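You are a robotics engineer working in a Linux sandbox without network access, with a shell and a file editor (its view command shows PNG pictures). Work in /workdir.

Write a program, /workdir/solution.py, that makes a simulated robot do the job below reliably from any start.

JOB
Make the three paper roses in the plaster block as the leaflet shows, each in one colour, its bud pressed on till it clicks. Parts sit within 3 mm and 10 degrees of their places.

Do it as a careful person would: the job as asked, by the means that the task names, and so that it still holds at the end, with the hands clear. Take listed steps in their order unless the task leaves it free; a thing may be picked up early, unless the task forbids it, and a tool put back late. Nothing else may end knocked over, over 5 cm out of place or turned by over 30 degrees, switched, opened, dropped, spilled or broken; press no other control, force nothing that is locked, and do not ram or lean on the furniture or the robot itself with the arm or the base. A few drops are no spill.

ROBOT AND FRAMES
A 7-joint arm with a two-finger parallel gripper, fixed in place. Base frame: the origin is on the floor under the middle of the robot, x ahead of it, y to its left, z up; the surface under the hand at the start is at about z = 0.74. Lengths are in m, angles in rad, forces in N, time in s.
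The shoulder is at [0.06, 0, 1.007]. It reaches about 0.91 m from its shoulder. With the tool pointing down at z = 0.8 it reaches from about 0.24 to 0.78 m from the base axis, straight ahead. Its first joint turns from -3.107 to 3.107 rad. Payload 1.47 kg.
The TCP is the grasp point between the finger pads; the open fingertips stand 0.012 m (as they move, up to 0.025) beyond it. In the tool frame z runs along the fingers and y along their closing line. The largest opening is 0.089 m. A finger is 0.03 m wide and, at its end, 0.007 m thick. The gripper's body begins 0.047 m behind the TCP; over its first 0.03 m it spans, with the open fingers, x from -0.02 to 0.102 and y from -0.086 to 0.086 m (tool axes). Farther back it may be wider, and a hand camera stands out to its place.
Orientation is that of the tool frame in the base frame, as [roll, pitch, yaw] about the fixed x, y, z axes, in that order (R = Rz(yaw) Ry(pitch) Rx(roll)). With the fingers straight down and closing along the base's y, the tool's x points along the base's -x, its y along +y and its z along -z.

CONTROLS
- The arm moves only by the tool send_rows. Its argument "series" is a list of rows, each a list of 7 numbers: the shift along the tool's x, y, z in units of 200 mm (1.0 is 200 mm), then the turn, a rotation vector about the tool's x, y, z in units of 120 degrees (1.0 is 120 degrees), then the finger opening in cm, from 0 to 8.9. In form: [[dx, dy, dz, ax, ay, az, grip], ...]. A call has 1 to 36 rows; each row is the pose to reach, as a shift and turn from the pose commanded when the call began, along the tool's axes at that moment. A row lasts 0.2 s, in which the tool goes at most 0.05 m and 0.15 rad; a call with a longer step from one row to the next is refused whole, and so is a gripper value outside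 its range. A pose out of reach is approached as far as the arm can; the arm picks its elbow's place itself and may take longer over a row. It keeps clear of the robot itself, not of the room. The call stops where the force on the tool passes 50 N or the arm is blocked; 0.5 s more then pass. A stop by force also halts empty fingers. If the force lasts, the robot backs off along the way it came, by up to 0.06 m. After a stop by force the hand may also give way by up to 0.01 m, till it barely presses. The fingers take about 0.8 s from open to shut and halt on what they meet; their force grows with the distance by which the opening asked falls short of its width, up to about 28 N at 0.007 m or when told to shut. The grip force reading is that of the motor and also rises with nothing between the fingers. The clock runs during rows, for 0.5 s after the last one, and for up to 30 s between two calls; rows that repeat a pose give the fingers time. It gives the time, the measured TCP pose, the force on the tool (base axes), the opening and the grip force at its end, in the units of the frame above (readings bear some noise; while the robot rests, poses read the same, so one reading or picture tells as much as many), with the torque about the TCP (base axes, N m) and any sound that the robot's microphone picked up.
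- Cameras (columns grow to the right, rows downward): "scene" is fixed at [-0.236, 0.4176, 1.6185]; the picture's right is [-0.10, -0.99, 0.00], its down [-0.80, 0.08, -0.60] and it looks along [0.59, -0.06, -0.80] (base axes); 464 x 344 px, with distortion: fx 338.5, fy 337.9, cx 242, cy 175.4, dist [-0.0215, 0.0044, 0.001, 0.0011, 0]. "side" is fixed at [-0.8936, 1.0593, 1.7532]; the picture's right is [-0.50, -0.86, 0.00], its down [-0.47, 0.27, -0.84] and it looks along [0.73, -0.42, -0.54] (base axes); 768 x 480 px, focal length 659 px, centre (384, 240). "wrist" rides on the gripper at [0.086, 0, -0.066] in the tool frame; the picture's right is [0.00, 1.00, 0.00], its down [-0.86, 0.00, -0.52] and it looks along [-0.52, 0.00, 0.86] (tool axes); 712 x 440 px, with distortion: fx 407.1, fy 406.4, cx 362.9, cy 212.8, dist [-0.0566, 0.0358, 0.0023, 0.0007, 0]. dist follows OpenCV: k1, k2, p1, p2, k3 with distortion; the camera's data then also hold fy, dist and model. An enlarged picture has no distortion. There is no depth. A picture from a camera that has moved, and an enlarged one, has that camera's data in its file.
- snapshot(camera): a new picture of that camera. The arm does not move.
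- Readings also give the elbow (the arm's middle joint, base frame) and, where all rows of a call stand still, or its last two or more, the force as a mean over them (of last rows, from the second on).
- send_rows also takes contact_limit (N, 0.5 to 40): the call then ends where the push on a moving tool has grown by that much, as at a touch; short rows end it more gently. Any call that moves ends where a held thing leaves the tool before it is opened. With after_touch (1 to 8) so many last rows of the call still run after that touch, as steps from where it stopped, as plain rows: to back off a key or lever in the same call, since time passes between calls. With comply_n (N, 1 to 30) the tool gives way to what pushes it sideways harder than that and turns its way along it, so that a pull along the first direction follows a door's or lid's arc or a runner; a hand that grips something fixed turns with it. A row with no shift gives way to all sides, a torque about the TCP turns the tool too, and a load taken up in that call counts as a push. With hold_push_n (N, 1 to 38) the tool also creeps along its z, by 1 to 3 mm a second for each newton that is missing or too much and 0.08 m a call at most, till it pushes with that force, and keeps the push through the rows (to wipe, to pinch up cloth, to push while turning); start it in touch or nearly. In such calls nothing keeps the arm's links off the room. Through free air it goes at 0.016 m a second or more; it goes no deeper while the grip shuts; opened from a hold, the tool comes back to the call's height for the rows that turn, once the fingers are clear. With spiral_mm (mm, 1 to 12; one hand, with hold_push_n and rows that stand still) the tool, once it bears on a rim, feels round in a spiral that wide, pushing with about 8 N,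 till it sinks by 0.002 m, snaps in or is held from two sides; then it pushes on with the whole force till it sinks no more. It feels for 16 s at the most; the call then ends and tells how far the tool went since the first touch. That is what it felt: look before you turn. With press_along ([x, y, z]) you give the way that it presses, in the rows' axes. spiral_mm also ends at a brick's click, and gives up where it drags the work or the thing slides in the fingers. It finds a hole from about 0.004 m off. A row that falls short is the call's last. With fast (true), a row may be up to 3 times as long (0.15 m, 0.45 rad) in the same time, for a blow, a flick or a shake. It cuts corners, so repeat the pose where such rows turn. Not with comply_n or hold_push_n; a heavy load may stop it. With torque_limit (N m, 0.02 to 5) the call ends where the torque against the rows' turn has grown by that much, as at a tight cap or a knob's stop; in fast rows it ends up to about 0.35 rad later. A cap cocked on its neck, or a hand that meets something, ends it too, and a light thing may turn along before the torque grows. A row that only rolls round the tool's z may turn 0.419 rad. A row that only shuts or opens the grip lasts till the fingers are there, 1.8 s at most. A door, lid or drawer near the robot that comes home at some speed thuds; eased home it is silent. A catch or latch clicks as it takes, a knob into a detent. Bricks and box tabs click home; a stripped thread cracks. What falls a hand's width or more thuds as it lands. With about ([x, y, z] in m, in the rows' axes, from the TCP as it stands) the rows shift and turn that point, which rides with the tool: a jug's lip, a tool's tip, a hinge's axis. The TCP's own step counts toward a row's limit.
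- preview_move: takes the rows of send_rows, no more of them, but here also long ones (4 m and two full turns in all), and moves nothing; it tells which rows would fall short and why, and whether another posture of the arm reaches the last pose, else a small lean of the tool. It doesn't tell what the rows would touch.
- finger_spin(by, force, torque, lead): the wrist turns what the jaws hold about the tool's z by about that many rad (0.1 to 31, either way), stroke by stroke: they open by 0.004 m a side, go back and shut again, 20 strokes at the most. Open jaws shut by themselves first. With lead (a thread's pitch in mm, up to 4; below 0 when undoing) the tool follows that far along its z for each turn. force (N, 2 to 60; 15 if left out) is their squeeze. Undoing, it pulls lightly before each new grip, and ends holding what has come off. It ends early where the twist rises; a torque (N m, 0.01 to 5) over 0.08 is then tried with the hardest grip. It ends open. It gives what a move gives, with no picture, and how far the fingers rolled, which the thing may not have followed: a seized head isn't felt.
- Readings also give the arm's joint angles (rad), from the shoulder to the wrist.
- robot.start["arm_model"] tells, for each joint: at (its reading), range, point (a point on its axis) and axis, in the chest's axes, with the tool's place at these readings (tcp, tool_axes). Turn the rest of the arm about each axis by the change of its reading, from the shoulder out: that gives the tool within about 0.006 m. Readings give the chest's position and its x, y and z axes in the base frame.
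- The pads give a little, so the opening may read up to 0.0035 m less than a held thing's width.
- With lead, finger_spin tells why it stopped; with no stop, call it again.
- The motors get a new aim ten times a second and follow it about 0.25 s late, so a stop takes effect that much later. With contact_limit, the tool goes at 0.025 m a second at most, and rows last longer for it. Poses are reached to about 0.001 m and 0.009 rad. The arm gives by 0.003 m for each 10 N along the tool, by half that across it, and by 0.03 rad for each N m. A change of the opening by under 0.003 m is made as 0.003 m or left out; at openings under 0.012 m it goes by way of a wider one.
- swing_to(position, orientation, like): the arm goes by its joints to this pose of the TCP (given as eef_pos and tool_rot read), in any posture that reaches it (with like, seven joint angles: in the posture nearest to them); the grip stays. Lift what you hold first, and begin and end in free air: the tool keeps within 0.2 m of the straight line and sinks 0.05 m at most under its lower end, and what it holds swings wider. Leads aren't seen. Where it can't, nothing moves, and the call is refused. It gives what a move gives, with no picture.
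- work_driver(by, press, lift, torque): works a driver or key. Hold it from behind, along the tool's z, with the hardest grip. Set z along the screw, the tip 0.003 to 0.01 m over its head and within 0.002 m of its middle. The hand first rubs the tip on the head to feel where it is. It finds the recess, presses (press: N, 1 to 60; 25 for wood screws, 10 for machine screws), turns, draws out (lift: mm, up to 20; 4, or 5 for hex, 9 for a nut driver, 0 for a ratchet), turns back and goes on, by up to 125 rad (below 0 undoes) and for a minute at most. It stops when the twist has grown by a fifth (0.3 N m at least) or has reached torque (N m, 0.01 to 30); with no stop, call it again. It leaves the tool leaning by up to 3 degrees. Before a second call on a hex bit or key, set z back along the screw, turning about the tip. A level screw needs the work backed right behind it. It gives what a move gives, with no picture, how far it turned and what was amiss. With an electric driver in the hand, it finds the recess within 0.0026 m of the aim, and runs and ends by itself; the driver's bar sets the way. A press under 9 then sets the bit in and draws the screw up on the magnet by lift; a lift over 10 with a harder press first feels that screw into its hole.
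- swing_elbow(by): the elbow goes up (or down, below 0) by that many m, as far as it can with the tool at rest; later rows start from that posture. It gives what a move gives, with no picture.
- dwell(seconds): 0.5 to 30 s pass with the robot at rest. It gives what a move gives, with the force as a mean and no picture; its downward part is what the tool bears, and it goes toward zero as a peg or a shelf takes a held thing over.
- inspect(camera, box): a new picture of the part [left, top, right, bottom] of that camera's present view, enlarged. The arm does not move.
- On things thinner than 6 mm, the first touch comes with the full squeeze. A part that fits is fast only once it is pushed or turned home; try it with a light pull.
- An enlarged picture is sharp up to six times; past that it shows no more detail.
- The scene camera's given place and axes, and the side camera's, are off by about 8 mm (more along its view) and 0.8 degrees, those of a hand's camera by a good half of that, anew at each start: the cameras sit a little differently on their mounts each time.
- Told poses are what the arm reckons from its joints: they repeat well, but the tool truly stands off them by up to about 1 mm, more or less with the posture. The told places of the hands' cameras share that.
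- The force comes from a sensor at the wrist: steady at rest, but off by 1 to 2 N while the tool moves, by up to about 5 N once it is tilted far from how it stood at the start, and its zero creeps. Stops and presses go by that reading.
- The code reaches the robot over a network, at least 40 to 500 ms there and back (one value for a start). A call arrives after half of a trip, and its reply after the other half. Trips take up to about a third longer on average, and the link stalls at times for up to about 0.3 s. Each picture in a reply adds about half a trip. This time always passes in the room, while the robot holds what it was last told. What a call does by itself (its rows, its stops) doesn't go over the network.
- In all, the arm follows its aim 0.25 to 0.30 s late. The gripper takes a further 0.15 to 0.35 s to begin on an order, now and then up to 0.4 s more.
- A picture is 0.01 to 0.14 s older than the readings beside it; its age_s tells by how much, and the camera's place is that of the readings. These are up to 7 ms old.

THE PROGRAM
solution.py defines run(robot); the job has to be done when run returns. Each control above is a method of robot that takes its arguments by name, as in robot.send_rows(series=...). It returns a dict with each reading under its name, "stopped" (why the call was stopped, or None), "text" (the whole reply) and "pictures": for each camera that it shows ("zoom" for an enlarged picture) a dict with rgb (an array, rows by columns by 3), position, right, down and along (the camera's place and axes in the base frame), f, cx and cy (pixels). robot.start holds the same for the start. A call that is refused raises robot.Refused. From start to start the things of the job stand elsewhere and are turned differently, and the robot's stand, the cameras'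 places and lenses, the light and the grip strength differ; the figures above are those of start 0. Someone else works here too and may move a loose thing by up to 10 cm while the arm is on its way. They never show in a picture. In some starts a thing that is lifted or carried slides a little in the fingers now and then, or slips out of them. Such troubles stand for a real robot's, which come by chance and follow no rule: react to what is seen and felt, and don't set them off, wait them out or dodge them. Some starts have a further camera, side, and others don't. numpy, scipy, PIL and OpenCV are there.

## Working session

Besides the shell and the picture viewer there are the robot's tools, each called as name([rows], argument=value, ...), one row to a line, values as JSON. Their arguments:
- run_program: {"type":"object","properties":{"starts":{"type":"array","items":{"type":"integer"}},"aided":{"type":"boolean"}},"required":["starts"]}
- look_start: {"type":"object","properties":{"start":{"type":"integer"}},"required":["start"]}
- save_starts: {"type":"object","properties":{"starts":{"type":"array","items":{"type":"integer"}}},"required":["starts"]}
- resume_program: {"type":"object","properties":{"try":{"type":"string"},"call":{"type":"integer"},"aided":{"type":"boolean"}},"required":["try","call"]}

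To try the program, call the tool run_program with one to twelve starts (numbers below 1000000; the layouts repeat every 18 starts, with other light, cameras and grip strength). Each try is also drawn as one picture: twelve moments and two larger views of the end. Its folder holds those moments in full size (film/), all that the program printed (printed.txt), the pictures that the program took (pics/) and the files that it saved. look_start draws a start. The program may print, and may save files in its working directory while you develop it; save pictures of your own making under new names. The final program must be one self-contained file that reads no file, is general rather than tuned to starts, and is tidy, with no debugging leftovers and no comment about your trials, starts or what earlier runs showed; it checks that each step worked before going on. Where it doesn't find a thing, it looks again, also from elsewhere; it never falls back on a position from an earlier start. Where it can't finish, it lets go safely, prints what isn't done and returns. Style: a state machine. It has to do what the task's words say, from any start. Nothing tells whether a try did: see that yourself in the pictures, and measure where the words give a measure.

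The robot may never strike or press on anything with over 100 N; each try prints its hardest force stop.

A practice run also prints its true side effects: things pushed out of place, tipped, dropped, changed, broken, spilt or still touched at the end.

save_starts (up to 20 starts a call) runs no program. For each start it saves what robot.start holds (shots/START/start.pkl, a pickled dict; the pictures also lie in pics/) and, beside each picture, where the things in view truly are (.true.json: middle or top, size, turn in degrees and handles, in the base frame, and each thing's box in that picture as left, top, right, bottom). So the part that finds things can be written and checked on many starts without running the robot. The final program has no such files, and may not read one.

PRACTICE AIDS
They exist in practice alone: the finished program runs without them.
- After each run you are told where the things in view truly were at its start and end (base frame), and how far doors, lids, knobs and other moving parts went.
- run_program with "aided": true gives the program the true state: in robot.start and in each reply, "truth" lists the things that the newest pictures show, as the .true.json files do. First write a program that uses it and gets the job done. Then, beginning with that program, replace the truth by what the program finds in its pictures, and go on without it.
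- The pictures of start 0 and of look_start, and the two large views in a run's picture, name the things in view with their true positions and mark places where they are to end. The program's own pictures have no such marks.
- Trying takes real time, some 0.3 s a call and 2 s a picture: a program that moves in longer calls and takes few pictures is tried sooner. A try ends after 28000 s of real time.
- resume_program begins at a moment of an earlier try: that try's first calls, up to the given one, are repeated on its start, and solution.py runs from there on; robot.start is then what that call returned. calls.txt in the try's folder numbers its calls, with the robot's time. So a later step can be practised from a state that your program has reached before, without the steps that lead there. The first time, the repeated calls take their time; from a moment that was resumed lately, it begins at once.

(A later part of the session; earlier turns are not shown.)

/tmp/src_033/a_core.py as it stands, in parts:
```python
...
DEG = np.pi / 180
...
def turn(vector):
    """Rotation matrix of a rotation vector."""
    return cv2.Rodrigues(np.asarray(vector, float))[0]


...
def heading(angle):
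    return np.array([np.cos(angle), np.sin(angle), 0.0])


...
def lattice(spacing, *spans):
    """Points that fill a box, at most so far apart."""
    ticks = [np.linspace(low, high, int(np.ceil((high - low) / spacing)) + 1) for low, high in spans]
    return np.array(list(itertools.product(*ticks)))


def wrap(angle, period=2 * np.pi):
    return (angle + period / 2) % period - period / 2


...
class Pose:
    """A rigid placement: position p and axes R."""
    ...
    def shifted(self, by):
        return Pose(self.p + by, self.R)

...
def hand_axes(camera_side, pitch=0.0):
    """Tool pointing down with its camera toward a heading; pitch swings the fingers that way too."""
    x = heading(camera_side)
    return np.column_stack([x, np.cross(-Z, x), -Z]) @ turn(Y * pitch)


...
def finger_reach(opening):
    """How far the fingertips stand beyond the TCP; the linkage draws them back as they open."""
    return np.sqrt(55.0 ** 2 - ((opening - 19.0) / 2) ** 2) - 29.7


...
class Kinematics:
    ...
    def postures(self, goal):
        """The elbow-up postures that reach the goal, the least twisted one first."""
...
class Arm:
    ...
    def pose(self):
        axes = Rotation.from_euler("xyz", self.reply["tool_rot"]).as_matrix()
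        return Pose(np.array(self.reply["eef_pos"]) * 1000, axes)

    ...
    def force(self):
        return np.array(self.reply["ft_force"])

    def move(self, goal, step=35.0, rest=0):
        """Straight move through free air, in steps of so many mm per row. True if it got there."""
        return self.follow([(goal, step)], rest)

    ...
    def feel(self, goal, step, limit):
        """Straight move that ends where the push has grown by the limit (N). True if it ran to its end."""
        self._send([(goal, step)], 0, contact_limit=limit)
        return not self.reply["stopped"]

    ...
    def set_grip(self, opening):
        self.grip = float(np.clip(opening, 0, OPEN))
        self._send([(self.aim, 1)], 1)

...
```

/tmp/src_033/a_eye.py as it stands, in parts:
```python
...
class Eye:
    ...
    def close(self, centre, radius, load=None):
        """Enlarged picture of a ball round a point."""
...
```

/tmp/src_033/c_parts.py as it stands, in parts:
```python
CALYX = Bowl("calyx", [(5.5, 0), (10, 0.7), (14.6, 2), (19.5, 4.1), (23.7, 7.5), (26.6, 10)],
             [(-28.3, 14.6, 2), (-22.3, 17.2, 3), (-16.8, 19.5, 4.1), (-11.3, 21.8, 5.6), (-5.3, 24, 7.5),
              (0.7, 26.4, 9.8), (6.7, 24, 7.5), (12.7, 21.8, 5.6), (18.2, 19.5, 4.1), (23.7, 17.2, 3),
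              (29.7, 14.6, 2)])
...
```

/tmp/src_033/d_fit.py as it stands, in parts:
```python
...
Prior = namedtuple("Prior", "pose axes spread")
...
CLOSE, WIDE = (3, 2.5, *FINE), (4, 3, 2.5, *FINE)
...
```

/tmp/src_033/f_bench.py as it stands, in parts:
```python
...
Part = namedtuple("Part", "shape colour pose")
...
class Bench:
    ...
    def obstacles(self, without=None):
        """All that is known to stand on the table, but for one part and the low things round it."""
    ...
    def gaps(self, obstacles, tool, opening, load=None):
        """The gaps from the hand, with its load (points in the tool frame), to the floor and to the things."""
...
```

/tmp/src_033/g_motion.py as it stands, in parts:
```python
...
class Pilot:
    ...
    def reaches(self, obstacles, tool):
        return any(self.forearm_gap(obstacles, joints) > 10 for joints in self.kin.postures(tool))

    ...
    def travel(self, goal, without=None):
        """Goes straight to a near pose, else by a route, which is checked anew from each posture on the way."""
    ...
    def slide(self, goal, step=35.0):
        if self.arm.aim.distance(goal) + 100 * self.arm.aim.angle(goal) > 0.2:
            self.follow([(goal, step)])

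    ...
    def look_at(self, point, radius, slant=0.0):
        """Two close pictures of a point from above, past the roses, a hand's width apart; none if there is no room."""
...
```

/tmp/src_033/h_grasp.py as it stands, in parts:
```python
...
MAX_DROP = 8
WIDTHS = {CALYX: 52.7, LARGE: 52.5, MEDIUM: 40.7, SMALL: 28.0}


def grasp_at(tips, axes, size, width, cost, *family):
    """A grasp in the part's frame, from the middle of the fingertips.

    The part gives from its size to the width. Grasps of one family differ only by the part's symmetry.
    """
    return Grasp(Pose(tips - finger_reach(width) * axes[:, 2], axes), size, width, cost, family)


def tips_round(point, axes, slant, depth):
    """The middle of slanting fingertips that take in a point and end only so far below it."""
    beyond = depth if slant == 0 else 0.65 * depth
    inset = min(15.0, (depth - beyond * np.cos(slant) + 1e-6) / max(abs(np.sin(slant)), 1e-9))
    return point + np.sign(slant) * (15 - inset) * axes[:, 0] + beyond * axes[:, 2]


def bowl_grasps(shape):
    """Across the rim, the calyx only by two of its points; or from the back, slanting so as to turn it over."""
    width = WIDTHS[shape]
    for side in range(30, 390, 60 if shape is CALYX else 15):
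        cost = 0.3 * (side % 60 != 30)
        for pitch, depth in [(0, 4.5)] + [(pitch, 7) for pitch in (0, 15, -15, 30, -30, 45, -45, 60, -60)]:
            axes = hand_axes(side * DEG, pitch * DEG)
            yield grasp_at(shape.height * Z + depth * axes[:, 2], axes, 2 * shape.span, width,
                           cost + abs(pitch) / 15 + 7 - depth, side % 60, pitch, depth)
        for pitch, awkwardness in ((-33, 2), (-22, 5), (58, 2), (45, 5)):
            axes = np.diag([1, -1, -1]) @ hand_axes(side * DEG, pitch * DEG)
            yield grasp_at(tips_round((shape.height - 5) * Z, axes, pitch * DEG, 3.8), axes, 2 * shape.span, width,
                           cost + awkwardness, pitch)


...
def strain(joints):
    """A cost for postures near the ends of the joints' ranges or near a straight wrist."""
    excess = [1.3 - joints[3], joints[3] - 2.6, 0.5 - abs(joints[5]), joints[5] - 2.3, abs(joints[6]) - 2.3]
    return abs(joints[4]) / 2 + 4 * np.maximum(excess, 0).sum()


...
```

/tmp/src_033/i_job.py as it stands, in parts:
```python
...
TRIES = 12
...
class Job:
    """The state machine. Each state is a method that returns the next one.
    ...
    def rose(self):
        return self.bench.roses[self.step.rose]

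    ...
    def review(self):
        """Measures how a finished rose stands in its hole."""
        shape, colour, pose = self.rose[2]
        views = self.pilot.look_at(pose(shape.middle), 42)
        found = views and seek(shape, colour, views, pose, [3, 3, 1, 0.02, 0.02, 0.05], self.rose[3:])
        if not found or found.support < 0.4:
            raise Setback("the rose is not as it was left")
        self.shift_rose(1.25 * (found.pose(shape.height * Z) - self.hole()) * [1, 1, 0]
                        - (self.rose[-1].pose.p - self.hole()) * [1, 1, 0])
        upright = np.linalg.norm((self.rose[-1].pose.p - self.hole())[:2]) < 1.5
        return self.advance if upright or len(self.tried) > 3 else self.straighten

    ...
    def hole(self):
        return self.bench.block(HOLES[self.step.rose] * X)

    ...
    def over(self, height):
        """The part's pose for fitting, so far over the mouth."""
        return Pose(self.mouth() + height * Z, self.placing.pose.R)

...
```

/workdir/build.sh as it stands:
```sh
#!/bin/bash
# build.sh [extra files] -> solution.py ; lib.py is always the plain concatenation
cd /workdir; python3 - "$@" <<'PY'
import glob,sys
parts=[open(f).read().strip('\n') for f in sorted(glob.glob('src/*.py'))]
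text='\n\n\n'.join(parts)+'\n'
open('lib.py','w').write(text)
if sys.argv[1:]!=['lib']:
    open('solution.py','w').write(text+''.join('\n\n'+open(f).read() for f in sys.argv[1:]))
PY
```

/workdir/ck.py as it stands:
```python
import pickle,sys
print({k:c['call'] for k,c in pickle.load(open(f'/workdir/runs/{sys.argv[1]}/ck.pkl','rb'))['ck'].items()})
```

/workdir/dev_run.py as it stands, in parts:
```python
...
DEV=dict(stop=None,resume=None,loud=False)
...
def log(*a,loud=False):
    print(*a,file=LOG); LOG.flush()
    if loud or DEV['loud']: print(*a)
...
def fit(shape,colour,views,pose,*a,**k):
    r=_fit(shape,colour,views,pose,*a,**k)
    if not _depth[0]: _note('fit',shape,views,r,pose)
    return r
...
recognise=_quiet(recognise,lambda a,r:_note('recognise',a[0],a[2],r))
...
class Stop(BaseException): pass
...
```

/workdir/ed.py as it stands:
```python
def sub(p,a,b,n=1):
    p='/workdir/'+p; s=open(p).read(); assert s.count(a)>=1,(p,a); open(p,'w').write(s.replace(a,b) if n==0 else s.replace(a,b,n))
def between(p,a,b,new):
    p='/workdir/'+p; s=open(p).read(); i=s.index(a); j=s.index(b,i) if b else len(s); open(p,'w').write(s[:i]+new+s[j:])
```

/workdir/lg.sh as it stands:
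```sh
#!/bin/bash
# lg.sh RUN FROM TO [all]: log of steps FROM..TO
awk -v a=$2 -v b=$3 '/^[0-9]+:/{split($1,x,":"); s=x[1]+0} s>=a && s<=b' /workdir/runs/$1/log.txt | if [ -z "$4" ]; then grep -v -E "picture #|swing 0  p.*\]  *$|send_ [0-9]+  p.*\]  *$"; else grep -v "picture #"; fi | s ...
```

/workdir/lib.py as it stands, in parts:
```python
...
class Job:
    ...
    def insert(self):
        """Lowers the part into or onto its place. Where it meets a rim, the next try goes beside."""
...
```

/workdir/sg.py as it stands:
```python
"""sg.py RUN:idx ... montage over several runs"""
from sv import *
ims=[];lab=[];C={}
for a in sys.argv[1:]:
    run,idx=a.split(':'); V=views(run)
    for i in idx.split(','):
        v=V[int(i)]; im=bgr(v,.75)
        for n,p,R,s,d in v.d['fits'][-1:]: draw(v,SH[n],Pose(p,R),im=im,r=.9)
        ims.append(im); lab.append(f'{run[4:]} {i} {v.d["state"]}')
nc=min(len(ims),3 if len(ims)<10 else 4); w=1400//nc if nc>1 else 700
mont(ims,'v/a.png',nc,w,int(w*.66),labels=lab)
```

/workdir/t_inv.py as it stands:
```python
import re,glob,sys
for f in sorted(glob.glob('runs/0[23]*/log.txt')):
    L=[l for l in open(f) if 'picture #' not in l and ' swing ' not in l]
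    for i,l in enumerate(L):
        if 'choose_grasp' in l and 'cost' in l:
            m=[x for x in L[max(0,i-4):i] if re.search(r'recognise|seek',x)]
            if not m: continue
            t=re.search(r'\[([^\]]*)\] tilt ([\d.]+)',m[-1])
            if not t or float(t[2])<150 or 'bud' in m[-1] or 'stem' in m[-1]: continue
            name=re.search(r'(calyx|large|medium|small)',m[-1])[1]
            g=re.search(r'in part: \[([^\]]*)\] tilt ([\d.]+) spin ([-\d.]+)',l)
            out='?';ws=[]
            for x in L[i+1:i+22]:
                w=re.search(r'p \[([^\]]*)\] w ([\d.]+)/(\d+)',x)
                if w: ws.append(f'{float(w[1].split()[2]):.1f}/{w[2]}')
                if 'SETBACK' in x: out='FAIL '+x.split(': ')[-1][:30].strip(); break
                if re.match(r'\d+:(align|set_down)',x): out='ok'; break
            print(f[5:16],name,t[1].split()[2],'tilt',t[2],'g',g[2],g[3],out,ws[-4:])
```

```bash
cd /workdir && python3 t_inv.py | grep -v calyx; python3 ck.py 033_start43 | head -12; ./lg.sh 033_start43 3 3 | grep -E "^[0-9]+:|SETBACK|INJ|recognise" | head -24 | cut -c1-150; cat dev_run.py | head -80
```

```text
030_start18 small 785.05 tilt 174.1 g 33.0 150.0 FAIL the part is no longer where it ['912.0/42.1', '834.3/42.1']
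030_start22 small 782.63 tilt 168.2 g 33.0 90.0 FAIL the part is no longer where it ['911.5/42.9', '834.7/42.9']
030_start22 small 785.03 tilt 178.2 g 33.0 -90.0 FAIL the part is no longer where it ['912.0/42.9', '833.7/42.9']
030_start28 small 785.14 tilt 175.9 g 33.0 -90.0 FAIL the part is no longer where it ['918.1/42.8', '835.0/42.8']
030_start28 small 782.5 tilt 165.0 g 33.0 -30.0 FAIL the part is no longer where it ['918.2/42.8', '835.5/42.8']
030_start28 small 785.7 tilt 178.4 g 33.0 -150.0 FAIL the part is no longer where it ['917.6/42.8', '833.4/42.8']
030_start28 small 782.92 tilt 165.9 g 33.0 30.0 FAIL the part is no longer where it ['917.6/42.8', '833.2/42.8']
030_start28 small 785.53 tilt 176.9 g 33.0 150.0 FAIL the part is no longer where it ['917.5/42.8', '831.7/42.8']
030_start28 small 785.34 tilt 175.6 g 33.0 90.0 FAIL the part is no longer where it ['918.3/42.8', '830.4/42.8']
030_start28 small 782.68 tilt 168.8 g 33.0 -60.0 FAIL the part is no longer where it ['917.6/42.8', '834.2/42.8']
030_start28 small 784.25 tilt 174.5 g 33.0 -120.0 FAIL the part is no longer where it ['918.2/42.8', '834.2/42.8']
032_start33 large 762.85 tilt 172.8 g 33.0 -150.0 ok ['795.4/69.6', '773.1/69.6', '773.2/52.0', '827.9/52.0']
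032_start34 large 757.53 tilt 179.8 g 33.0 -30.0 FAIL the part is no longer where it ['908.3/69.6', '805.6/69.6']
032_start34 large 757.61 tilt 179.8 g 33.0 135.0 ok ['788.9/69.6', '768.1/69.6', '768.6/52.8', '823.3/52.8']
032_start34 large 757.5 tilt 179.9 g 33.0 90.0 ok ['788.8/70.0', '767.9/70.0', '768.0/53.2', '823.2/53.2']
032_start37 medium 760.24 tilt 179.9 g 58.0 15.0 ok ['780.0/56.5', '767.2/56.5', '767.1/40.7', '806.5/40.7']
033_start43 large 757.76 tilt 179.8 g 58.0 -135.0 FAIL the held thing left the tool; ['779.0/69.6', '766.3/69.6', '766.3/53.2', '805.4/46.3']
033_start44 medium 760.29 tilt 179.9 g 33.0 -60.0 ok ['791.0/56.1', '770.0/56.1', '770.0/39.9', '825.3/39.9']
033_start45 medium 760.37 tilt 179.9 g 33.0 -75.0 FAIL the part is no longer where it ['906.0/56.4', '807.8/56.4']
033_start45 medium 760.26 tilt 179.9 g 58.0 150.0 ok ['780.4/56.4', '766.9/56.4', '767.2/41.2', '822.2/41.2']
{0: 46, 1: 80, 2: 115, 3: 151, 4: 546, 5: 1013, 6: 1308, 7: 1384, 9: 1712, 12: 1745, 15: 1781, 18: 1913, 21: 1928}
3:locate calyx 0 call 151 t 243 real 407
 recognise calyx #[49, 50] sup 0.91 det 0.93 n 272 [730.76 185.59 755.37] tilt 0.0 spin 19.0 
3:grasp calyx 0 call 157 t 252 real 417
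3:align calyx 0 call 165 t 265 real 433
3:align calyx 0 call 165 t 265 real 433
INJECTED 3 calyx at [-15 -11 22] from mouth
SETBACK 3:align calyx call 174: the part has slipped out
SETBACK 3:align calyx call 174: the part has slipped out
3:recover calyx 0 call 174 t 278 real 451
3:set_down calyx 0 call 175 t 280 real 452
3:survey calyx 0 call 180 t 294 real 469
3:verify calyx 0 call 213 t 330 real 536
 recognise calyx #[70, 71] sup 0.29 det 0.63 n 252 [281.9 400.17 837.4 ] tilt 98.0 spin -9.7 
SETBACK 3:verify calyx call 218: the part is not on its place
3:recover calyx 0 call 218 t 348 real 556
3:survey calyx 0 call 219 t 352 real 560
3:locate calyx 0 call 252 t 392 real 634
 recognise calyx #[87, 88] sup 0.91 det 0.88 n 224 [214.47 383.32 747.65] tilt 179.8 spin -178.9 
3:grasp calyx 0 call 258 t 413 real 657
SETBACK 3:grasp calyx call 267: the fingers did not close on the part
3:recover calyx 0 call 267 t 432 real 677
3:survey calyx 0 call 269 t 436 real 681
3:locate calyx 0 call 303 t 478 real 744
 recognise calyx #[105, 106] sup 0.91 det 0.88 n 224 [214.87 384.6 747.72] tilt 179.8 spin -129.5 
import pickle,time,traceback,os,sys
np.set_printoptions(precision=2,suppress=True,linewidth=200)
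DEV=dict(stop=None,resume=None,loud=False)
LOG=open('log.txt','w'); STORE=[]; CK={}
def log(*a,loud=False):
    print(*a,file=LOG); LOG.flush()
    if loud or DEV['loud']: print(*a)
def ps(p): return f'{p.p} tilt {p.tilt/DEG:.1f} spin {p.spin/DEG:.1f}'
class Spy:
    def __init__(s,r): s.r=r; s.last_truth=s.q=None; s.start=r.start; s.Refused=r.Refused; s.n=0; s.truth={}; s.clock=0
    def __getattr__(s,name):
        f=getattr(s.r,name)
        def call(**kw):
            s.n+=1
            try: r=f(**kw)
            except s.Refused as e: s.n-=1; log('   REFUSED',s.n,name,e,*([np.array(kw['like']),np.array(kw['position'])*1000,'from',s.q] if 'like' in kw else [])); raise
            s.clock=r.get('clock',s.clock); s.q=np.array(r['joint angles']) if 'joint angles' in r else s.q
            for t in r.get('truth',[]): s.truth[t['name']+str(np.round(t['centre'],2))]=t
            s.last_truth=r.get('truth') or getattr(s,'last_truth',None)
            if name in('send_rows','swing_to'):
                ex={k:v for k,v in kw.items() if k not in('series','position','orientation','like')}
                snd=[l for l in r['text'].split('\n') if any(w in l.lower() for w in('sound','click','thud','heard'))]
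                log(f'   {s.n} {name[:5]} {len(kw.get("series",[]))} {ex or ""} p',np.array(r['eef_pos'])*1000,'w %.1f/%.0f'%(r['grip_width']*1000,r['grasp_force']),'F',np.array(r['ft_force']),r['stopped'] or '',snd or '',*(['q',np.array(r['joint angles']),'want',np.array(kw['like']),np.array(kw['position'])*1000] if name=='swing_to' else []))
            return r
        return call
def _store(f):
    def g(s,*a,**k):
        v=f(s,*a,**k); v.index=len(STORE); spy=s.arm.robot
        STORE.append(dict(png=cv2.imencode('.jpg',v.rgb,[1,97,cv2.IMWRITE_JPEG_SAMPLING_FACTOR,cv2.IMWRITE_JPEG_SAMPLING_FACTOR_444])[1],f=v.f,c=v.centre,p=v.tool.p,R=v.tool.R,screens=list(v.screens),call=spy.n,state=DEV.get('state'),fits=[],truth=getattr(spy,'last_truth',None)))
        log(f'   {spy.n} picture #{v.index}')
        return v
    return g
Eye.wide=_store(Eye.wide); Eye.close=_store(Eye.close)
_fit,_depth=fit,[0]
def _note(name,shape,views,r,start=None):
    log(f'   {name} {shape.name} #{[getattr(v,"index",None) for v in views]} sup {r.support:.2f} det {r.detail:.2f} n {r.count}',ps(r.pose),'' if start is None else f'moved {r.pose(shape.middle)-start(shape.middle)} {r.pose.angle(start)/DEG:.1f}deg')
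    for v in views:
        if hasattr(v,'index'): STORE[v.index]['fits'].append((shape.name,r.pose.p,r.pose.R,r.support,r.detail))
def fit(shape,colour,views,pose,*a,**k):
    r=_fit(shape,colour,views,pose,*a,**k)
    if not _depth[0]: _note('fit',shape,views,r,pose)
    return r
def _quiet(f,note=None):
    def g(*a,**k):
        _depth[0]+=1
        try: r=f(*a,**k)
        finally: _depth[0]-=1
        if note and not _depth[0]: note(a,r)
        return r
    return g
recognise=_quiet(recognise,lambda a,r:_note('recognise',a[0],a[2],r))
recognise_standing=_quiet(recognise_standing,lambda a,r:_note('standing',STEM,a[0],r))
Bench.follow_stems=_quiet(Bench.follow_stems,lambda a,r:log('   stems turned',[round(wrap(x[0].pose.spin-a[0].block.spin)/DEG) for x in a[0].roses if x]))
seek=_quiet(seek,lambda a,r:_note('seek',a[0],a[2],r,a[3]))
recognise_lying=_quiet(recognise_lying,lambda a,r:_note('lying',STEM,a[0],r))
recognise_held=_quiet(recognise_held,lambda a,r:_note('held',a[0],[a[1]],r,a[2]))
Bench.update=_quiet(Bench.update,lambda a,r:log('   spots',[(s.colour,*np.int32(s.middle[:2]).tolist(),round(s.radius),'S'*s.standing) for s in a[0].spots]))
SHAPES={s.name:s for s in (STEM,*LAYERS)}
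import zlib
_ZC={}
def _z(a):
    b=zlib.compress(pickle.dumps(a)); return _ZC.setdefault(b,b)
def _u(b): return pickle.loads(zlib.decompress(b)) if isinstance(b,bytes) else b
def checkpoint(j):
    b=j.bench; P=lambda p:p and (p.p,p.R)
    return dict(v2=1,call=j.arm.robot.n,left=len(j.steps),mount=P(j.eye.mount),mat=j.eye.palette.mat,block=P(b.block),table=b.table,leaflet=P(b.leaflet),spots=[tuple(s) for s in b.spots],
      roses=[[(p.shape.name,p.colour,P(p.pose)) for p in r] for r in b.roses],mats=_z(b.mats.astype(np.float16)),free=_z(b.free),aim=P(j.arm.aim),grip=j.arm.grip)
def restore(j,c):
    P=lambda p:p and Pose(*p)
    j.steps=STEPS[-c['left']-(0 if c.get('v2') else 3):]; j.eye.mount=P(c['mount']); j.eye.palette=Palette.__new__(Palette); j.eye.palette.mat=c['mat']; j.eye.palette.known=True
    b=j.bench=Bench(P(c['block'])); b.table=c['table']; b.leaflet=P(c['leaflet']); b.spots=[Spot(*s) for s in c['spots']]
    b.roses=[[Part(SHAPES[n],co,P(p)) for n,co,p in r] for r in c['roses']]; b.mats=_u(c['mats']).astype(np.float32); b.free=_u(c['free']); b.mosaic=bench_mosaic([],2.0)
    if not c.get('v2'):
        for r in b.roses:
            if r:
                by=(r[3+(len(r)>4)].pose.p-r[0].pose.p)*[1,1,0]; r[:]=[p._replace(pose=Pose([*(r[0].pose.p+by)[:2],p.pose.p[2]],p.pose.R)) for p in r]
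    j.arm.aim=P(c['aim']); j.arm.grip=c['grip']; j.pilot=Pilot(j.arm,j.eye,b)
class Stop(BaseException): pass
def SI(j): return STEPS.index(j.steps[0]) if j.steps else 21
def _state(name):
```

```bash
cd /workdir && python3 - <<'E'
from ed import *
sub('src/h_grasp.py','''    """Across the rim, the calyx only by two of its points; or from the back, slanting so as to turn it over."""
    width = WIDTHS[shape]
''','''    """Across the rim, the calyx only by two of its points; or from the back, slanting so as to turn it over.

    From the back, the calyx gives a hold only to the fingers' corners, in two of its notches.
    """
    width = WIDTHS[shape]
    back_side, *back_widths = (30, *NOTCHES) if shape is CALYX else (0, 2 * shape.span, width)
''')
sub('src/h_grasp.py','''            axes = np.diag([1, -1, -1]) @ hand_axes(side * DEG, pitch * DEG)
            yield grasp_at(tips_round((shape.height - 5) * Z, axes, pitch * DEG, 3.8), axes, 2 * shape.span, width,
                           cost + awkwardness, pitch)''','''            axes = np.diag([1, -1, -1]) @ hand_axes((side + back_side) * DEG, pitch * DEG)
            yield grasp_at(tips_round((shape.height - 5) * Z, axes, pitch * DEG, 3.8), axes, *back_widths,
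                           cost + awkwardness, pitch)''')
sub('src/h_grasp.py','''SMALL: 28.0}
''','''SMALL: 28.0}
NOTCHES = 47.0, 40.0
''')
sub('src/i_job.py','''        upright = np.linalg.norm((self.rose[-1].pose.p - self.hole())[:2]) < 1.5
        return self.advance if upright or len(self.tried) > 3 else self.straighten''','''        lean = np.linalg.norm((self.rose[-1].pose.p - self.hole())[:2])
        return self.advance if lean < min(1.6 + 0.3 * len(self.tried), 2.4) or len(self.tried) > 7 else self.straighten''')
E
cat mk.sh; sed -n 80,140p dev_run.py; ./mk.sh "DEV['resume']=('033_start43',3,219); DEV['stop']=4; TRIES=4"
```

```text
#!/bin/bash
# mk.sh "python statements" : dev build with options
cd /workdir; echo "$1" > /tmp/opt.py; ./build.sh dev_run.py /tmp/opt.py; python3 -c "import ast;ast.parse(open('solution.py').read())"
def _state(name):
    f=getattr(Job,name)
    def g(j):
        st=j.steps[0] if j.steps else None
        DEV['state']=f'{SI(j)}:{name}'
        if name=='begin' and j.setbacks==0 and not j.tried:
            CK.setdefault(SI(j),checkpoint(j))
            if DEV['stop'] is not None and SI(j)>=DEV['stop']: raise Stop()
        if name!='begin': log(f'{DEV["state"]} {st and st.shape and st.shape.name} {st and st.rose} call {j.arm.robot.n} t {j.arm.robot.clock:.0f} real {time.time()-T0:.0f}')
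        try: return f(j)
        except Exception as e:
            if not isinstance(e,Setback): log(traceback.format_exc()[-900:],loud=True)
            log(f'SETBACK {DEV["state"]} {st and st.shape and st.shape.name} call {j.arm.robot.n}: {str(e)[:110]}',loud=not DEV.get('quiet')); raise
    setattr(Job,name,g)
for _n in 'begin review straighten survey calibrate locate grasp align insert release press verify recover finish give_up set_down drag twist go_back'.split():
    if hasattr(Job,_n): _state(_n)
def _tell(name,show):
    f=getattr(Job,name)
    def g(j,*a,**k):
        t=time.process_time(); r=f(j,*a,**k); log(f'   {name} ({time.process_time()-t:.1f}s)',show(j,r)); return r
    setattr(Job,name,g)
_tell('choose_grasp',lambda j,r:r[0] and f'{"" if r[0].family else "makeshift "}cost {r[0].cost:.1f} open {r[1]:.0f} in part: {ps(r[0].pose)} tool {ps(j.part.pose*r[0].pose)}')
_tell('bring',lambda j,r:f'err {j.arm.pose.p-j.arm.aim.p} part err {(j.arm.pose*j.held).p-(j.arm.aim*j.held).p} at {(j.arm.pose*j.held).p} seat {j.placing.pose.p} cost {j.placing.cost:.1f} x {j.arm.aim.R[:,0]} z {j.arm.aim.axis}')
_tell('measure_held',lambda j,r:f'held {j.held.p} axis {j.held.axis}')
def run(robot):
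    global T0; T0=time.time()
    spy=Spy(robot); saved=None
    if DEV['resume']:
        saved=pickle.load(open(f'/workdir/runs/{DEV["resume"][0]}/ck.pkl','rb'))
        spy.start={**saved['start'],**{k:v for k,v in robot.start.items() if k!='pictures'}}; spy.start['pictures']=saved['start']['pictures']
    job=Job(spy)
    if saved:
        c=saved['ck'][DEV['resume'][1]]; restore(job,c); spy.n=c['call']; job.survey_=job.survey; 
        first=[len(DEV['resume'])<3]
        if not first[0]: job.arm.aim=job.arm.pose; job.arm.grip=job.arm.opening; job.setbacks=1; spy.n=DEV['resume'][2]
        def survey():
            if first[0]: first[0]=False; return job.begin
            return job.survey_()
        job.survey=survey
    try: job.run()
    except Stop: pass
    except Exception: log(traceback.format_exc()[-1500:],loud=True)
    log(f'END left {len(job.steps)} calls {spy.n} pictures {len(STORE)} t {spy.clock:.0f} real {time.time()-T0:.0f} cpu {time.process_time():.0f}',loud=True)
    st={k:v for k,v in spy.start.items() if k!='pictures'}; st['pictures']={'wrist':job.eye.lens}
    pickle.dump(dict(start=st,ck=CK),open('ck.pkl','wb'))
    pickle.dump(dict(views=STORE,mount=(job.eye.mount.p,job.eye.mount.R),mat=job.eye.palette and job.eye.palette.mat),open('store.pkl','wb'))
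```

resume_program(try="033_start43", call=219)

```text
start 43: the program ran to its end; ended at 645 s after 178 calls; force stops 0; side effects: none; picture: runs/034_start43/film.png
truly, at the start (base frame, m): plaster block middle [0.365, 0.428, 0.765], turned -157.0 degrees; rose stem middle [0.143, 0.729, 0.815], turned -44.0 degrees; green calyx middle [0.142, 0.598, 0.763], turned -44.0 degrees; red large petal ring middle [0.218, 0.516, 0.758], turned 133.0 degrees; red medium petal ring middle [0.579, 0.166, 0.757], turned -61.0 degrees; red small petal ring middle [0.13, 0.39, 0.752], turned -80.0 degrees; rose stem middle [0.273, 0.604, 0.815], turned -44.0 degrees; green calyx middle [0.141, 0.467, 0.763], turned -44.0 degrees; cream large petal ring middle [0.208, 0.666, 0.767], turned -44.0 degrees; cream medium petal ring middle [0.448, 0.127, 0.756], turned 171.0 degrees; cream small petal ring middle [0.587, 0.369, 0.756], turned 143.0 degrees; rose stem middle [0.595, 0.304, 0.815], turned -41.0 degrees; green calyx middle [0.731, 0.186, 0.763], turned -41.0 degrees; pink large petal ring middle [0.532, 0.232, 0.767], turned -41.0 degrees; pink medium petal ring middle [0.153, 0.807, 0.753], turned 141.0 degrees; pink small petal ring middle [0.646, 0.079, 0.756], turned -33.0 degrees
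truly, at the end (base frame, m): 
SETBACK 3:grasp calyx call 268: stopped in row 3: the held thing left the tool; the commanded pose is now the measured one
SETBACK 3:grasp calyx call 322: stopped in row 3: the held thing left the tool; the commanded pose is now the measured one
END left 17 calls 397 pictures 60 t 645 real 451 cpu 41
```

```bash
cd /workdir && ./lg.sh 034_start43 3 3 | grep -v -E "swing|spots|stems turned|fit block|survey|recover" | cut -c1-190 | head -70
```

```text
3:locate calyx 0 call 252 t 392 real 75
 recognise calyx #[15, 16] sup 0.91 det 0.87 n 224 [214.53 383.4 747.71] tilt 179.7 spin -171.1 
3:grasp calyx 0 call 258 t 415 real 100
 choose_grasp (0.1s) cost 5.0 open 59 in part: [ 2. 0. -19.34] tilt 22.0 spin -180.0 tool [216.61 383.34 767.39] tilt 158.3 spin -2.0
 fit calyx #[17] sup 0.77 det 0.68 n 108 [215.35 383.63 748.75] tilt 179.7 spin -173.8 moved [0.86 0.23 0.69] 0.8deg
 266 send_ 9 {'contact_limit': 4} p [217.2 383.5 768.9] w 59.2/0 F [0.4 0.2 0. ] 
 267 send_ 2 p [217.2 383.6 768.4] w 44.4/0 F [ 0.3 0.2 -0.2] STOP 2: the held thing left the tool; the commanded pose is now the measured one 
 268 send_ 8 p [215.6 383.5 777.6] w 35.6/0 F [ 0.4 0.4 -0.8] STOP 3: the held thing left the tool; the commanded pose is now the measured one 
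SETBACK 3:grasp calyx call 268: STOP 3: the held thing left the tool; the commanded pose is now the measured one
3:set_down calyx 0 call 269 t 437 real 127
 274 send_ 21 {'contact_limit': 2.5} p [571.2 68.4 769.7] w 35.6/0 F [ 1.7 0.2 -0.4] STOP 21 
3:locate calyx 0 call 309 t 492 real 225
 recognise calyx #[33, 34] sup 0.90 det 0.87 n 224 [211.88 383.6 747.62] tilt 179.6 spin -128.1 
3:grasp calyx 0 call 315 t 512 real 249
 choose_grasp (0.1s) cost 5.0 open 59 in part: [ -6.87 -0. -18.98] tilt 45.0 spin 0.0 tool [205.12 383.84 767.12] tilt 135.3 spin 178.0
 fit calyx #[35] sup 0.90 det 0.84 n 112 [212.4 383.69 748.21] tilt 179.7 spin 168.0 moved [0.52 0.11 0.12] 0.2deg
 320 send_ 9 {'contact_limit': 4} p [205.7 383.9 766.7] w 58.8/0 F [ 0.6 -0.1 -0.5] 
 322 send_ 6 p [205.2 384.2 779.9] w 30.8/0 F [ 0.6 0.2 -0.5] STOP 3: the held thing left the tool; the commanded pose is now the measured one 
SETBACK 3:grasp calyx call 322: STOP 3: the held thing left the tool; the commanded pose is now the measured one
3:set_down calyx 0 call 323 t 527 real 268
 328 send_ 21 {'contact_limit': 2.5} p [585.7 68.4 781.4] w 34.9/0 F [ 0.9 0.5 -0.8] 
3:locate calyx 0 call 364 t 584 real 362
 recognise calyx #[51, 52] sup 0.91 det 0.94 n 272 [141.07 467.15 756.41] tilt 0.1 spin 16.2 
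3:grasp calyx 0 call 369 t 600 real 380
 choose_grasp (0.1s) cost 0.0 open 65 in part: [ 0. 0. 25.66] tilt 180.0 spin -30.0 tool [141.07 467.19 782.06] tilt 179.9 spin -63.1
 fit calyx #[53] sup 0.87 det 0.91 n 136 [140.71 466.42 756.3 ] tilt 0.4 spin 16.1 moved [-0.36 -0.7 -0.11] 0.3deg
 376 send_ 9 {'contact_limit': 4} p [140.8 466.5 781.8] w 64.8/0 F [-0.1 0.1 -0.6] 
 held calyx #[54] sup 0.80 det 0.74 n 128 [140.66 466.15 811.73] tilt 0.8 spin 16.0 moved [-0.16 -0.54 0.13] 0.4deg
 measure_held (0.0s) held [-0.47 0.15 25.38] axis [ 0. -0.01 -1. ]
3:align calyx 0 call 379 t 618 real 404
 seek stem #[55, 56] sup 0.65 det 0.85 n 640 [291.89 396.21 753.66] tilt 0.6 spin 23.4 moved [-0.85 0.29 0.41] 0.7deg
 bring (0.0s) err [ 0.62 -0.06 -0.33] part err [ 0.6 -0.08 -0.33] at [292.36 397.34 912.32] seat [291.75 397.42 861.65] cost 0.9 x [-0.99 0.11 0. ] z [-0. -0.01 -1. ]
 held calyx #[57] sup 0.86 det 0.92 n 128 [292.37 397.32 912.32] tilt 0.2 spin 143.1 moved [ 0.01 -0.01 -0. ] 0.1deg
 measure_held (0.0s) held [-0.49 0.15 25.38] axis [ 0. -0.01 -1. ]
 seek spike #[55, 56, 57] sup 0.87 det 0.00 n 148 [291.68 397.11 753.6 ] tilt 0.3 spin 23.5 moved [-0.05 0.35 -0.06] 0.3deg
3:insert calyx 0 call 388 t 630 real 428
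 bring (0.0s) err [ 0.47 -0.14 0.12] part err [ 0.46 -0.2 0.12] at [292.17 397.64 895.72] seat [291.71 397.84 861.59] cost 0.9 x [-0.99 0.11 0. ] z [-0. -0.01 -1. ]
 390 send_ 9 {'contact_limit': 5} p [291.7 397.9 912. ] w 52.4/18 F [ 0. 0.4 -0.5] 
 391 send_ 13 {'contact_limit': 5} p [290.9 396.9 886.9] w 52.4/18 F [-0.1 0.2 -0.1] 
3:release calyx 0 call 391 t 638 real 440
3:verify calyx 0 call 393 t 642 real 445
 seek calyx #[58, 59] sup 0.84 det 0.76 n 272 [290.84 396.84 861.29] tilt 0.5 spin 143.3 moved [ 0.19 0.13 -0.31] 0.6deg
END left 17 calls 397 pictures 60 t 645 real 451 cpu 41
```

```bash
cd /workdir && cat src/g_motion.py && cat > x_cal.py <<'E'
def xgrasp(j):
    arm,pilot=j.arm,j.pilot
    shape,colour,pose=j.part
    for name,off,pitch,width,lift0 in DEV['exp']:
        best=None
        for side in range(30+off,390+off,60):
            axes=np.diag([1,-1,-1])@hand_axes(side*DEG,pitch*DEG)
            g=grasp_at(tips_round((shape.height-5)*Z,axes,pitch*DEG,3.8),axes,50,width,0,1)
            tool=pose*g.pose
            obs=j.bench.obstacles()
            gap=j.bench.gaps(obs,tool,60)[1]
            if gap>3 and all(pilot.reaches(obs,tool.shifted(by)) for by in (-45*tool.axis,0*Z,55*Z)):
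                c=strain(arm.kin.postures(tool)[0])
                if best is None or c<best[0]: best=c,tool
        if not best: log('no way',name,loud=True); continue
        tool=best[1]; op=width+(12 if off else 7)
        arm.set_grip(max(op,57)); pilot.travel(tool.shifted(-45*tool.axis),j.part)
        view=j.eye.close(pose(shape.middle),45)
        found=fit(shape,colour,[view],pose,CLOSE,Prior(pose,np.eye(3),[4,4,1,.03,.03,.2]))
        tool=Pose(tool.p+(found.pose.p-pose.p)*[1,1,0],turn(Z*wrap(found.pose.spin-pose.spin,np.pi/3))@tool.R)
        pilot.slide(tool.shifted(-25*tool.axis),20); arm.feel(tool,3,4)
        z0=arm.pose.p[2]; ok=arm.feel(tool.shifted(-9*Z),.7,2.0); z1=arm.pose.p[2]
        ext=(finger_reach(width)-finger_reach(arm.opening))*np.cos(pitch*DEG)
        arm.move(arm.aim.shifted((lift0)*Z),1,rest=1)
        row=[f'{name}: table {z1-z0:.1f} ext {ext:.1f} Fz {arm.force[2]:.1f}']
        for g in np.arange(width+6,width-7,-3.2):
            arm.set_grip(g); row.append(f"{g:.0f}:{arm.opening:.1f}/{arm.force[2]:.0f}{'!' if arm.reply['stopped'] else ''}")
            if arm.opening>g+4: break
        j.eye.close(pose(shape.middle),45)
        a=arm.aim; arm.move(a.shifted(12*Z),3,rest=1); row.append(f"lift {arm.opening:.1f} {'!' if arm.reply['stopped'] else ''}")
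        j.eye.close(pose(shape.middle),45)
        arm.move(a.shifted(1.5*Z),3); arm.set_grip(62); arm.move(a.shifted(-45*a.axis+10*Z),15)
        log(' '.join(row),loud=True)
        views=pilot.look_at(pose(shape.middle),shape.field,0)
        f=recognise(shape,colour,views,pose(shape.middle)+lattice(4,(-24,24),(-24,24),(-4,8))); pose=f.pose; j.part=Part(shape,colour,pose)
    raise Stop()
Job.grasp=xgrasp
E
cat > /tmp/opt.py <<'E'
DEV['resume']=('033_start43',3,219); DEV['stop']=4; TRIES=2
DEV['exp']=[('notch45',30,45,40,0.8),('flat0',30,0,46.7,0.8),('tips0',0,0,52.7,.5),('tips45',0,45,52.7,.3),('notch-33',30,-33,40,.8),('notch58',30,58,40,.5)]
E
./build.sh dev_run.py x_cal.py /tmp/opt.py
```

```text
# ---------------------------------------------------------------- moving about

class Pilot:
    """Takes the hand from place to place without touching anything."""

    MARGIN = 25.0

    def __init__(self, arm, eye, bench):
        self.arm, self.kin, self.eye, self.bench = arm, arm.kin, eye, bench
        self.load = None

    def forearm_gap(self, obstacles, joints):
        points = self.kin.forward(joints)[1]
        return np.min(cdist(np.linspace(points[3], points[5], 6), obstacles[:, :3]) - obstacles[:, 3]) - 60

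    def gap(self, obstacles, tool, joints):
        """The least gap between the things and the hand or the forearm."""
        return min(self.forearm_gap(obstacles, joints),
                   self.bench.clearance(obstacles, tool, self.arm.opening, self.load))

    def roomy(self, obstacles, tool, margin):
        """Whether the arm can stand at a pose with this gap."""
        return any(self.gap(obstacles, tool, joints) >= margin for joints in self.kin.postures(tool))

    def reaches(self, obstacles, tool):
        return any(self.forearm_gap(obstacles, joints) > 10 for joints in self.kin.postures(tool))

    def line(self, obstacles, start, goal, joints, widening=0.0):
        """Joint angles after a straight move, or None unless the gap keeps up with that at its ends."""
        length = start.distance(goal) + 150 * start.angle(goal)
        shares, gaps = np.linspace(0, 1, int(length / 15) + 2), []
        for share in shares:
            tool = start.toward(goal, share)
            joints = self.kin.solve(tool, joints) if share else joints
            if joints is None:
                return None
            gaps.append(self.gap(obstacles, tool, joints))
        needed = np.minimum(gaps[0] + widening * length * shares, gaps[-1] + widening * length * (1 - shares))
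        return joints if np.all(gaps > np.minimum(needed, self.MARGIN) - 2) else None

    def arc_is_free(self, obstacles, first, last):
        postures = np.linspace(first, last, int(abs(last - first).max() / 0.06) + 2)
        margin = min(self.MARGIN, self.forearm_gap(obstacles, first) - 3, self.forearm_gap(obstacles, last) - 3)
        return all(self.bench.clearance(obstacles, self.kin.forward(q)[0], self.arm.opening, self.load) > self.MARGIN
                   and self.forearm_gap(obstacles, q) > margin for q in postures)

    def exit(self, obstacles, tool, joints, height):
        """A pose, with its joint angles, that lifts the hand in a straight line to a height over the table."""
        points = np.r_[corners(finger_boxes(self.arm.opening)).reshape(-1, 3), corners(BODY_BOXES).reshape(-1, 3)]
        points = points if self.load is None else np.r_[points, self.load]
        rise = max(0.0, self.bench.table + height - tool(points)[:, 2].min())
        if rise == 0:
            return tool, joints
        ways = sorted(compass(8), key=lambda way: way @ heading(self.kin.azimuth(tool.p)))
        for aside in [0 * Z] + [slope * way for slope in (0.3, 0.7, 1.3) for way in ways]:
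            above = tool.shifted(rise * (Z + aside))
            reached = self.line(obstacles, tool, above, joints)
            if reached is not None:
                return above, reached
        return None

    def routes(self, obstacles, goal):
        """Free ways up, over by the joints and down: the poses at both ends of the arc, and its last posture."""
        postures = self.kin.postures(goal)
        for heights in ((90, 90), (90, 190), (190, 90), (190, 190), (260, 260), (330, 260), (260, 330), (330, 330),
                        (420, 420)):
            out = self.exit(obstacles, self.arm.aim, self.arm.joints, heights[0])
            for joints in postures if out else ():
                over = self.exit(obstacles, goal, joints, heights[1])
                if over and self.arc_is_free(obstacles, out[1], over[1]):
                    yield out[0], *over

    def travel(self, goal, without=None):
        """Goes straight to a near pose, else by a route, which is checked anew from each posture on the way."""
        arm, obstacles, refusals = self.arm, self.bench.obstacles(without), 0
        if (arm.aim.distance(goal) < 250 and arm.aim.angle(goal) < 1
                and self.line(obstacles, arm.aim, goal, arm.joints, 0.2) is not None):
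            return self.slide(goal)
        for _ in range(25):
            route = next(itertools.islice(self.routes(obstacles, goal), refusals // 2, None), None)
            if route is None:
                break
            out, over, joints = route
            pieces = int(abs(joints - arm.joints).max() / (0.5 if refusals % 2 else 1.3)) + 1
            posture = arm.joints + (joints - arm.joints) / pieces
            if arm.aim.distance(out) > 3:
                self.slide(out)
            elif not arm.swing(over if pieces == 1 else self.kin.forward(posture)[0], posture):
                refusals += 1
            elif pieces == 1:
                return self.slide(goal)
        raise Setback("there is no free way")

    def slide(self, goal, step=35.0):
        if self.arm.aim.distance(goal) + 100 * self.arm.aim.angle(goal) > 0.2:
            self.follow([(goal, step)])

    def follow(self, legs):
        if not self.arm.follow(legs, rest=1):
            raise Setback(self.arm.reply["stopped"] or "the arm did not get there")

    def look_at(self, point, radius, slant=0.0):
        """Two close pictures of a point from above, past the roses, a hand's width apart; none if there is no room."""
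        def shade(pair):
            return sum(self.bench.shade(tool(self.eye.mount.p), point) for tool in pair) // 12

        obstacles, out = self.bench.obstacles(), self.kin.azimuth(point)
        pairs = [[self.eye.facing(point, hand_axes(out + side * DEG, NADIR - slant + pitch * DEG), distance, (aside, -25))
                  for aside in (55, -55)]
                 for distance, pitch, side in itertools.product((250, 300, 360), (0, 12, -15, -30, 25),
                                                                (0, 45, -45, 90, -90, 130, -130))]
        for pair in sorted(pairs, key=shade):
            if all(self.roomy(obstacles, tool, self.MARGIN + 5) for tool in pair):
                return [self.picture(tool, point, radius) for tool in sorted(pair, key=self.arm.aim.distance)]
        return []

    def lift(self, upright, without):
        """Takes the load straight up; unless it must stay upright, backward where something is in the way."""
        def room(way):
            return min(self.bench.clearance(obstacles, tool.shifted(share * way), self.arm.opening, self.load)
                       for share in (0.4, 0.7, 1))

        tool, obstacles = self.arm.aim, self.bench.obstacles(without)
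        up, back = 55 * Z, 10 * Z - 55 * tool.axis
        if upright or room(up) > min(3, room(back)):
            self.follow([(tool.shifted(15 * Z), 5), (tool.shifted(up), 20)])
        else:
            self.follow([(tool.shifted(7 * Z), 4), (tool.shifted(back), 12)])

    def picture(self, tool, point, radius):
        self.travel(tool)
        return self.eye.close(point, radius, self.load)

    def peeks(self, tool, point, radius):
        """Poses near one of the tool, in its attitude, that show a point from its left and its right."""
        obstacles, found = self.bench.obstacles(), []
        back = -unit((tool.R[:, 0] + tool.axis) * [1, 1, 0])
        for side in (1, -1, 0):
            for aside, up, behind in ((30, 30, 30), (30, 40, 40), (30, 60, 15), (30, 80, 0), (45, 10, 60),
                                      (35, 5, 90), (50, 30, 60), (30, 15, 115), (50, 60, 60)):
                pose = tool.shifted(up * Z + behind * back + side * aside * tool.R[:, 1])
                if (len(found) < 2 and self.eye.sees(pose, point, radius, self.load)
                        and self.roomy(obstacles, pose, 8)):
                    found.append(pose)
                    break
        return sorted(found, key=self.arm.aim.distance)
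```

resume_program(try="033_start43", call=219)

```text
start 43: the program ran to its end; ended at 563 s after 140 calls; force stops 0; side effects: none; picture: runs/035_start43/film.png
truly, at the start (base frame, m): plaster block middle [0.365, 0.428, 0.765], turned -157.0 degrees; rose stem middle [0.143, 0.729, 0.815], turned -44.0 degrees; green calyx middle [0.142, 0.598, 0.763], turned -44.0 degrees; red large petal ring middle [0.218, 0.516, 0.758], turned 133.0 degrees; red medium petal ring middle [0.579, 0.166, 0.757], turned -61.0 degrees; red small petal ring middle [0.13, 0.39, 0.752], turned -80.0 degrees; rose stem middle [0.273, 0.604, 0.815], turned -44.0 degrees; green calyx middle [0.141, 0.467, 0.763], turned -44.0 degrees; cream large petal ring middle [0.208, 0.666, 0.767], turned -44.0 degrees; cream medium petal ring middle [0.448, 0.127, 0.756], turned 171.0 degrees; cream small petal ring middle [0.587, 0.369, 0.756], turned 143.0 degrees; rose stem middle [0.595, 0.304, 0.815], turned -41.0 degrees; green calyx middle [0.731, 0.186, 0.763], turned -41.0 degrees; pink large petal ring middle [0.532, 0.232, 0.767], turned -41.0 degrees; pink medium petal ring middle [0.153, 0.807, 0.753], turned 141.0 degrees; pink small petal ring middle [0.646, 0.079, 0.756], turned -33.0 degrees
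truly, at the end (base frame, m): plaster block middle [0.365, 0.428, 0.765], turned -157.0 degrees; rose stem middle [0.365, 0.427, 0.824], turned 24.0 degrees; green calyx middle [0.142, 0.598, 0.763], turned -44.0 degrees; red large petal ring middle [0.218, 0.516, 0.758], turned 133.0 degrees; red medium petal ring middle [0.579, 0.166, 0.757], turned -61.0 degrees; red small petal ring middle [0.13, 0.39, 0.752], turned -80.0 degrees; rose stem middle [0.438, 0.459, 0.824], turned 23.0 degrees; green calyx middle [0.141, 0.467, 0.763], turned -44.0 degrees; cream large petal ring middle [0.208, 0.666, 0.767], turned -44.0 degrees; cream medium petal ring middle [0.448, 0.127, 0.756], turned 171.0 degrees; cream small petal ring middle [0.587, 0.369, 0.756], turned 143.0 degrees; rose stem middle [0.291, 0.397, 0.825], turned 23.0 degrees; green calyx middle [0.219, 0.381, 0.745], turned -46.0 degrees; pink large petal ring middle [0.532, 0.232, 0.767], turned -41.0 degrees; pink medium petal ring middle [0.153, 0.807, 0.753], turned 141.0 degrees; pink small petal ring middle [0.646, 0.079, 0.756], turned -33.0 degrees
notch45: table -1.8 ext 1.7 Fz -0.5 46:46.3/1 43:42.8/2 40:39.2/5 36:39.2/5 33:38.8/5 lift 30.0 !
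flat0: table -1.2 ext 2.0 Fz -0.4 53:52.8/-0 50:51.2/1! 46:46.3/7 43:44.4/9 40:44.4/9 lift 35.1 !
tips0: table -0.5 ext 1.0 Fz -0.1 59:58.4/-0 56:55.6/1 52:52.8/1 49:50.8/3 46:50.8/3 lift 36.4 !
tips45: table -0.5 ext 0.9 Fz -0.5 59:59.6/-0 56:55.6/1 52:52.4/2 49:48.9/2 46:45.2/4 lift 45.6 
no way notch-33
no way notch58
END left 18 calls 359 pictures 37 t 562 real 336 cpu 18
```

```bash
cd /workdir && grep -n "picture #" runs/035_start43/log.txt | tail -22 | awk '{printf "%s ", $NF}'; python3 sg.py 035_start43:18,19,23,24,28,29
```

```text
#15 #16 #17 #18 #19 #20 #21 #22 #23 #24 #25 #26 #27 #28 #29 #30 #31 #32 #33 #34 #35 #36 
```

View /workdir/v/a.png

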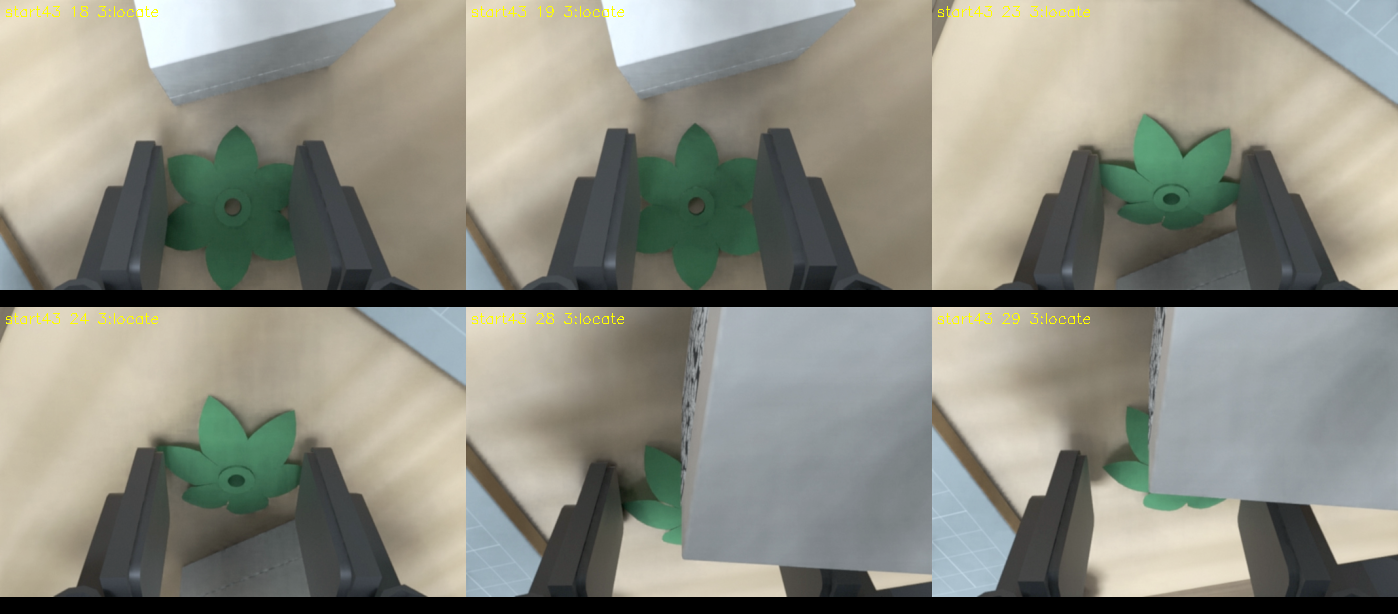

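```bash
cd /workdir && grep -n -A8 "def hand_axes" src/a_core.py && python3 - <<'E'
import sys; sys.path.insert(0,'/workdir')
from lib import *
np.set_printoptions(precision=2,suppress=True)
print(hand_axes(0,58*DEG)); print(np.diag([1,-1,-1])@hand_axes(0,58*DEG))
E
```

```text
119:def hand_axes(camera_side, pitch=0.0):
120-    """Tool pointing down with its camera toward a heading; pitch swings the fingers that way too."""
121-    x = heading(camera_side)
122-    return np.column_stack([x, np.cross(-Z, x), -Z]) @ turn(Y * pitch)
123-
124-
125-# ---------------------------------------------------------------- the arm
126-
127-OPEN = 88.0
[[ 0.53  0.    0.85]
 [ 0.   -1.    0.  ]
 [ 0.85  0.   -0.53]]
[[ 0.53  0.    0.85]
 [ 0.    1.    0.  ]
 [-0.85  0.    0.53]]
```

```bash
cd /workdir && python3 - <<'E'
from ed import *
sub('x_cal.py','''    for name,off,pitch,width,lift0 in DEV['exp']:''','''    for name,u0,pitch,width,lift0 in DEV['exp']:''')
sub('x_cal.py','range(30+off,390+off,60)','range(0,360,60)')
sub('x_cal.py','''g=grasp_at(tips_round((shape.height-5)*Z,axes,pitch*DEG,3.8),axes,50,width,0,1)''','''g=grasp_at(-u0*heading(-side*DEG)+8.6*Z+15*axes[:,0]*(1 if pitch>0 else -1),axes,50,width,0,1)''')
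sub('x_cal.py','gaps(obs,tool,60)','gaps(obs,tool,26)')
sub('x_cal.py','''op=width+(12 if off else 7)
        arm.set_grip(max(op,57))''','''op=24
        arm.set_grip(op)''')
sub('x_cal.py','arm.set_grip(62)','arm.set_grip(24)')
sub('x_cal.py','np.arange(width+6,width-7,-3.2)','[width-4.5]')
sub('x_cal.py',"a=arm.aim; arm.move(a.shifted(12*Z),3,rest=1)","a=arm.aim; arm.move(a.shifted(30*Z),5,rest=1); arm.robot.dwell(seconds=3)")
E
cat > /tmp/opt.py <<'E'
DEV['resume']=('033_start43',3,219); DEV['stop']=4; TRIES=2
DEV['exp']=[('p0',15.8,0,13,1.2),('p58',18.7,58,12,1.2),('p45',20.5,45,11.5,1.2),('p65',18,65,12,1.2),('p58b',20,58,11.5,1.2),('p-22',17.5,-22,12.5,1.2)]
E
./build.sh dev_run.py x_cal.py /tmp/opt.py
```

```text
(no output)
```

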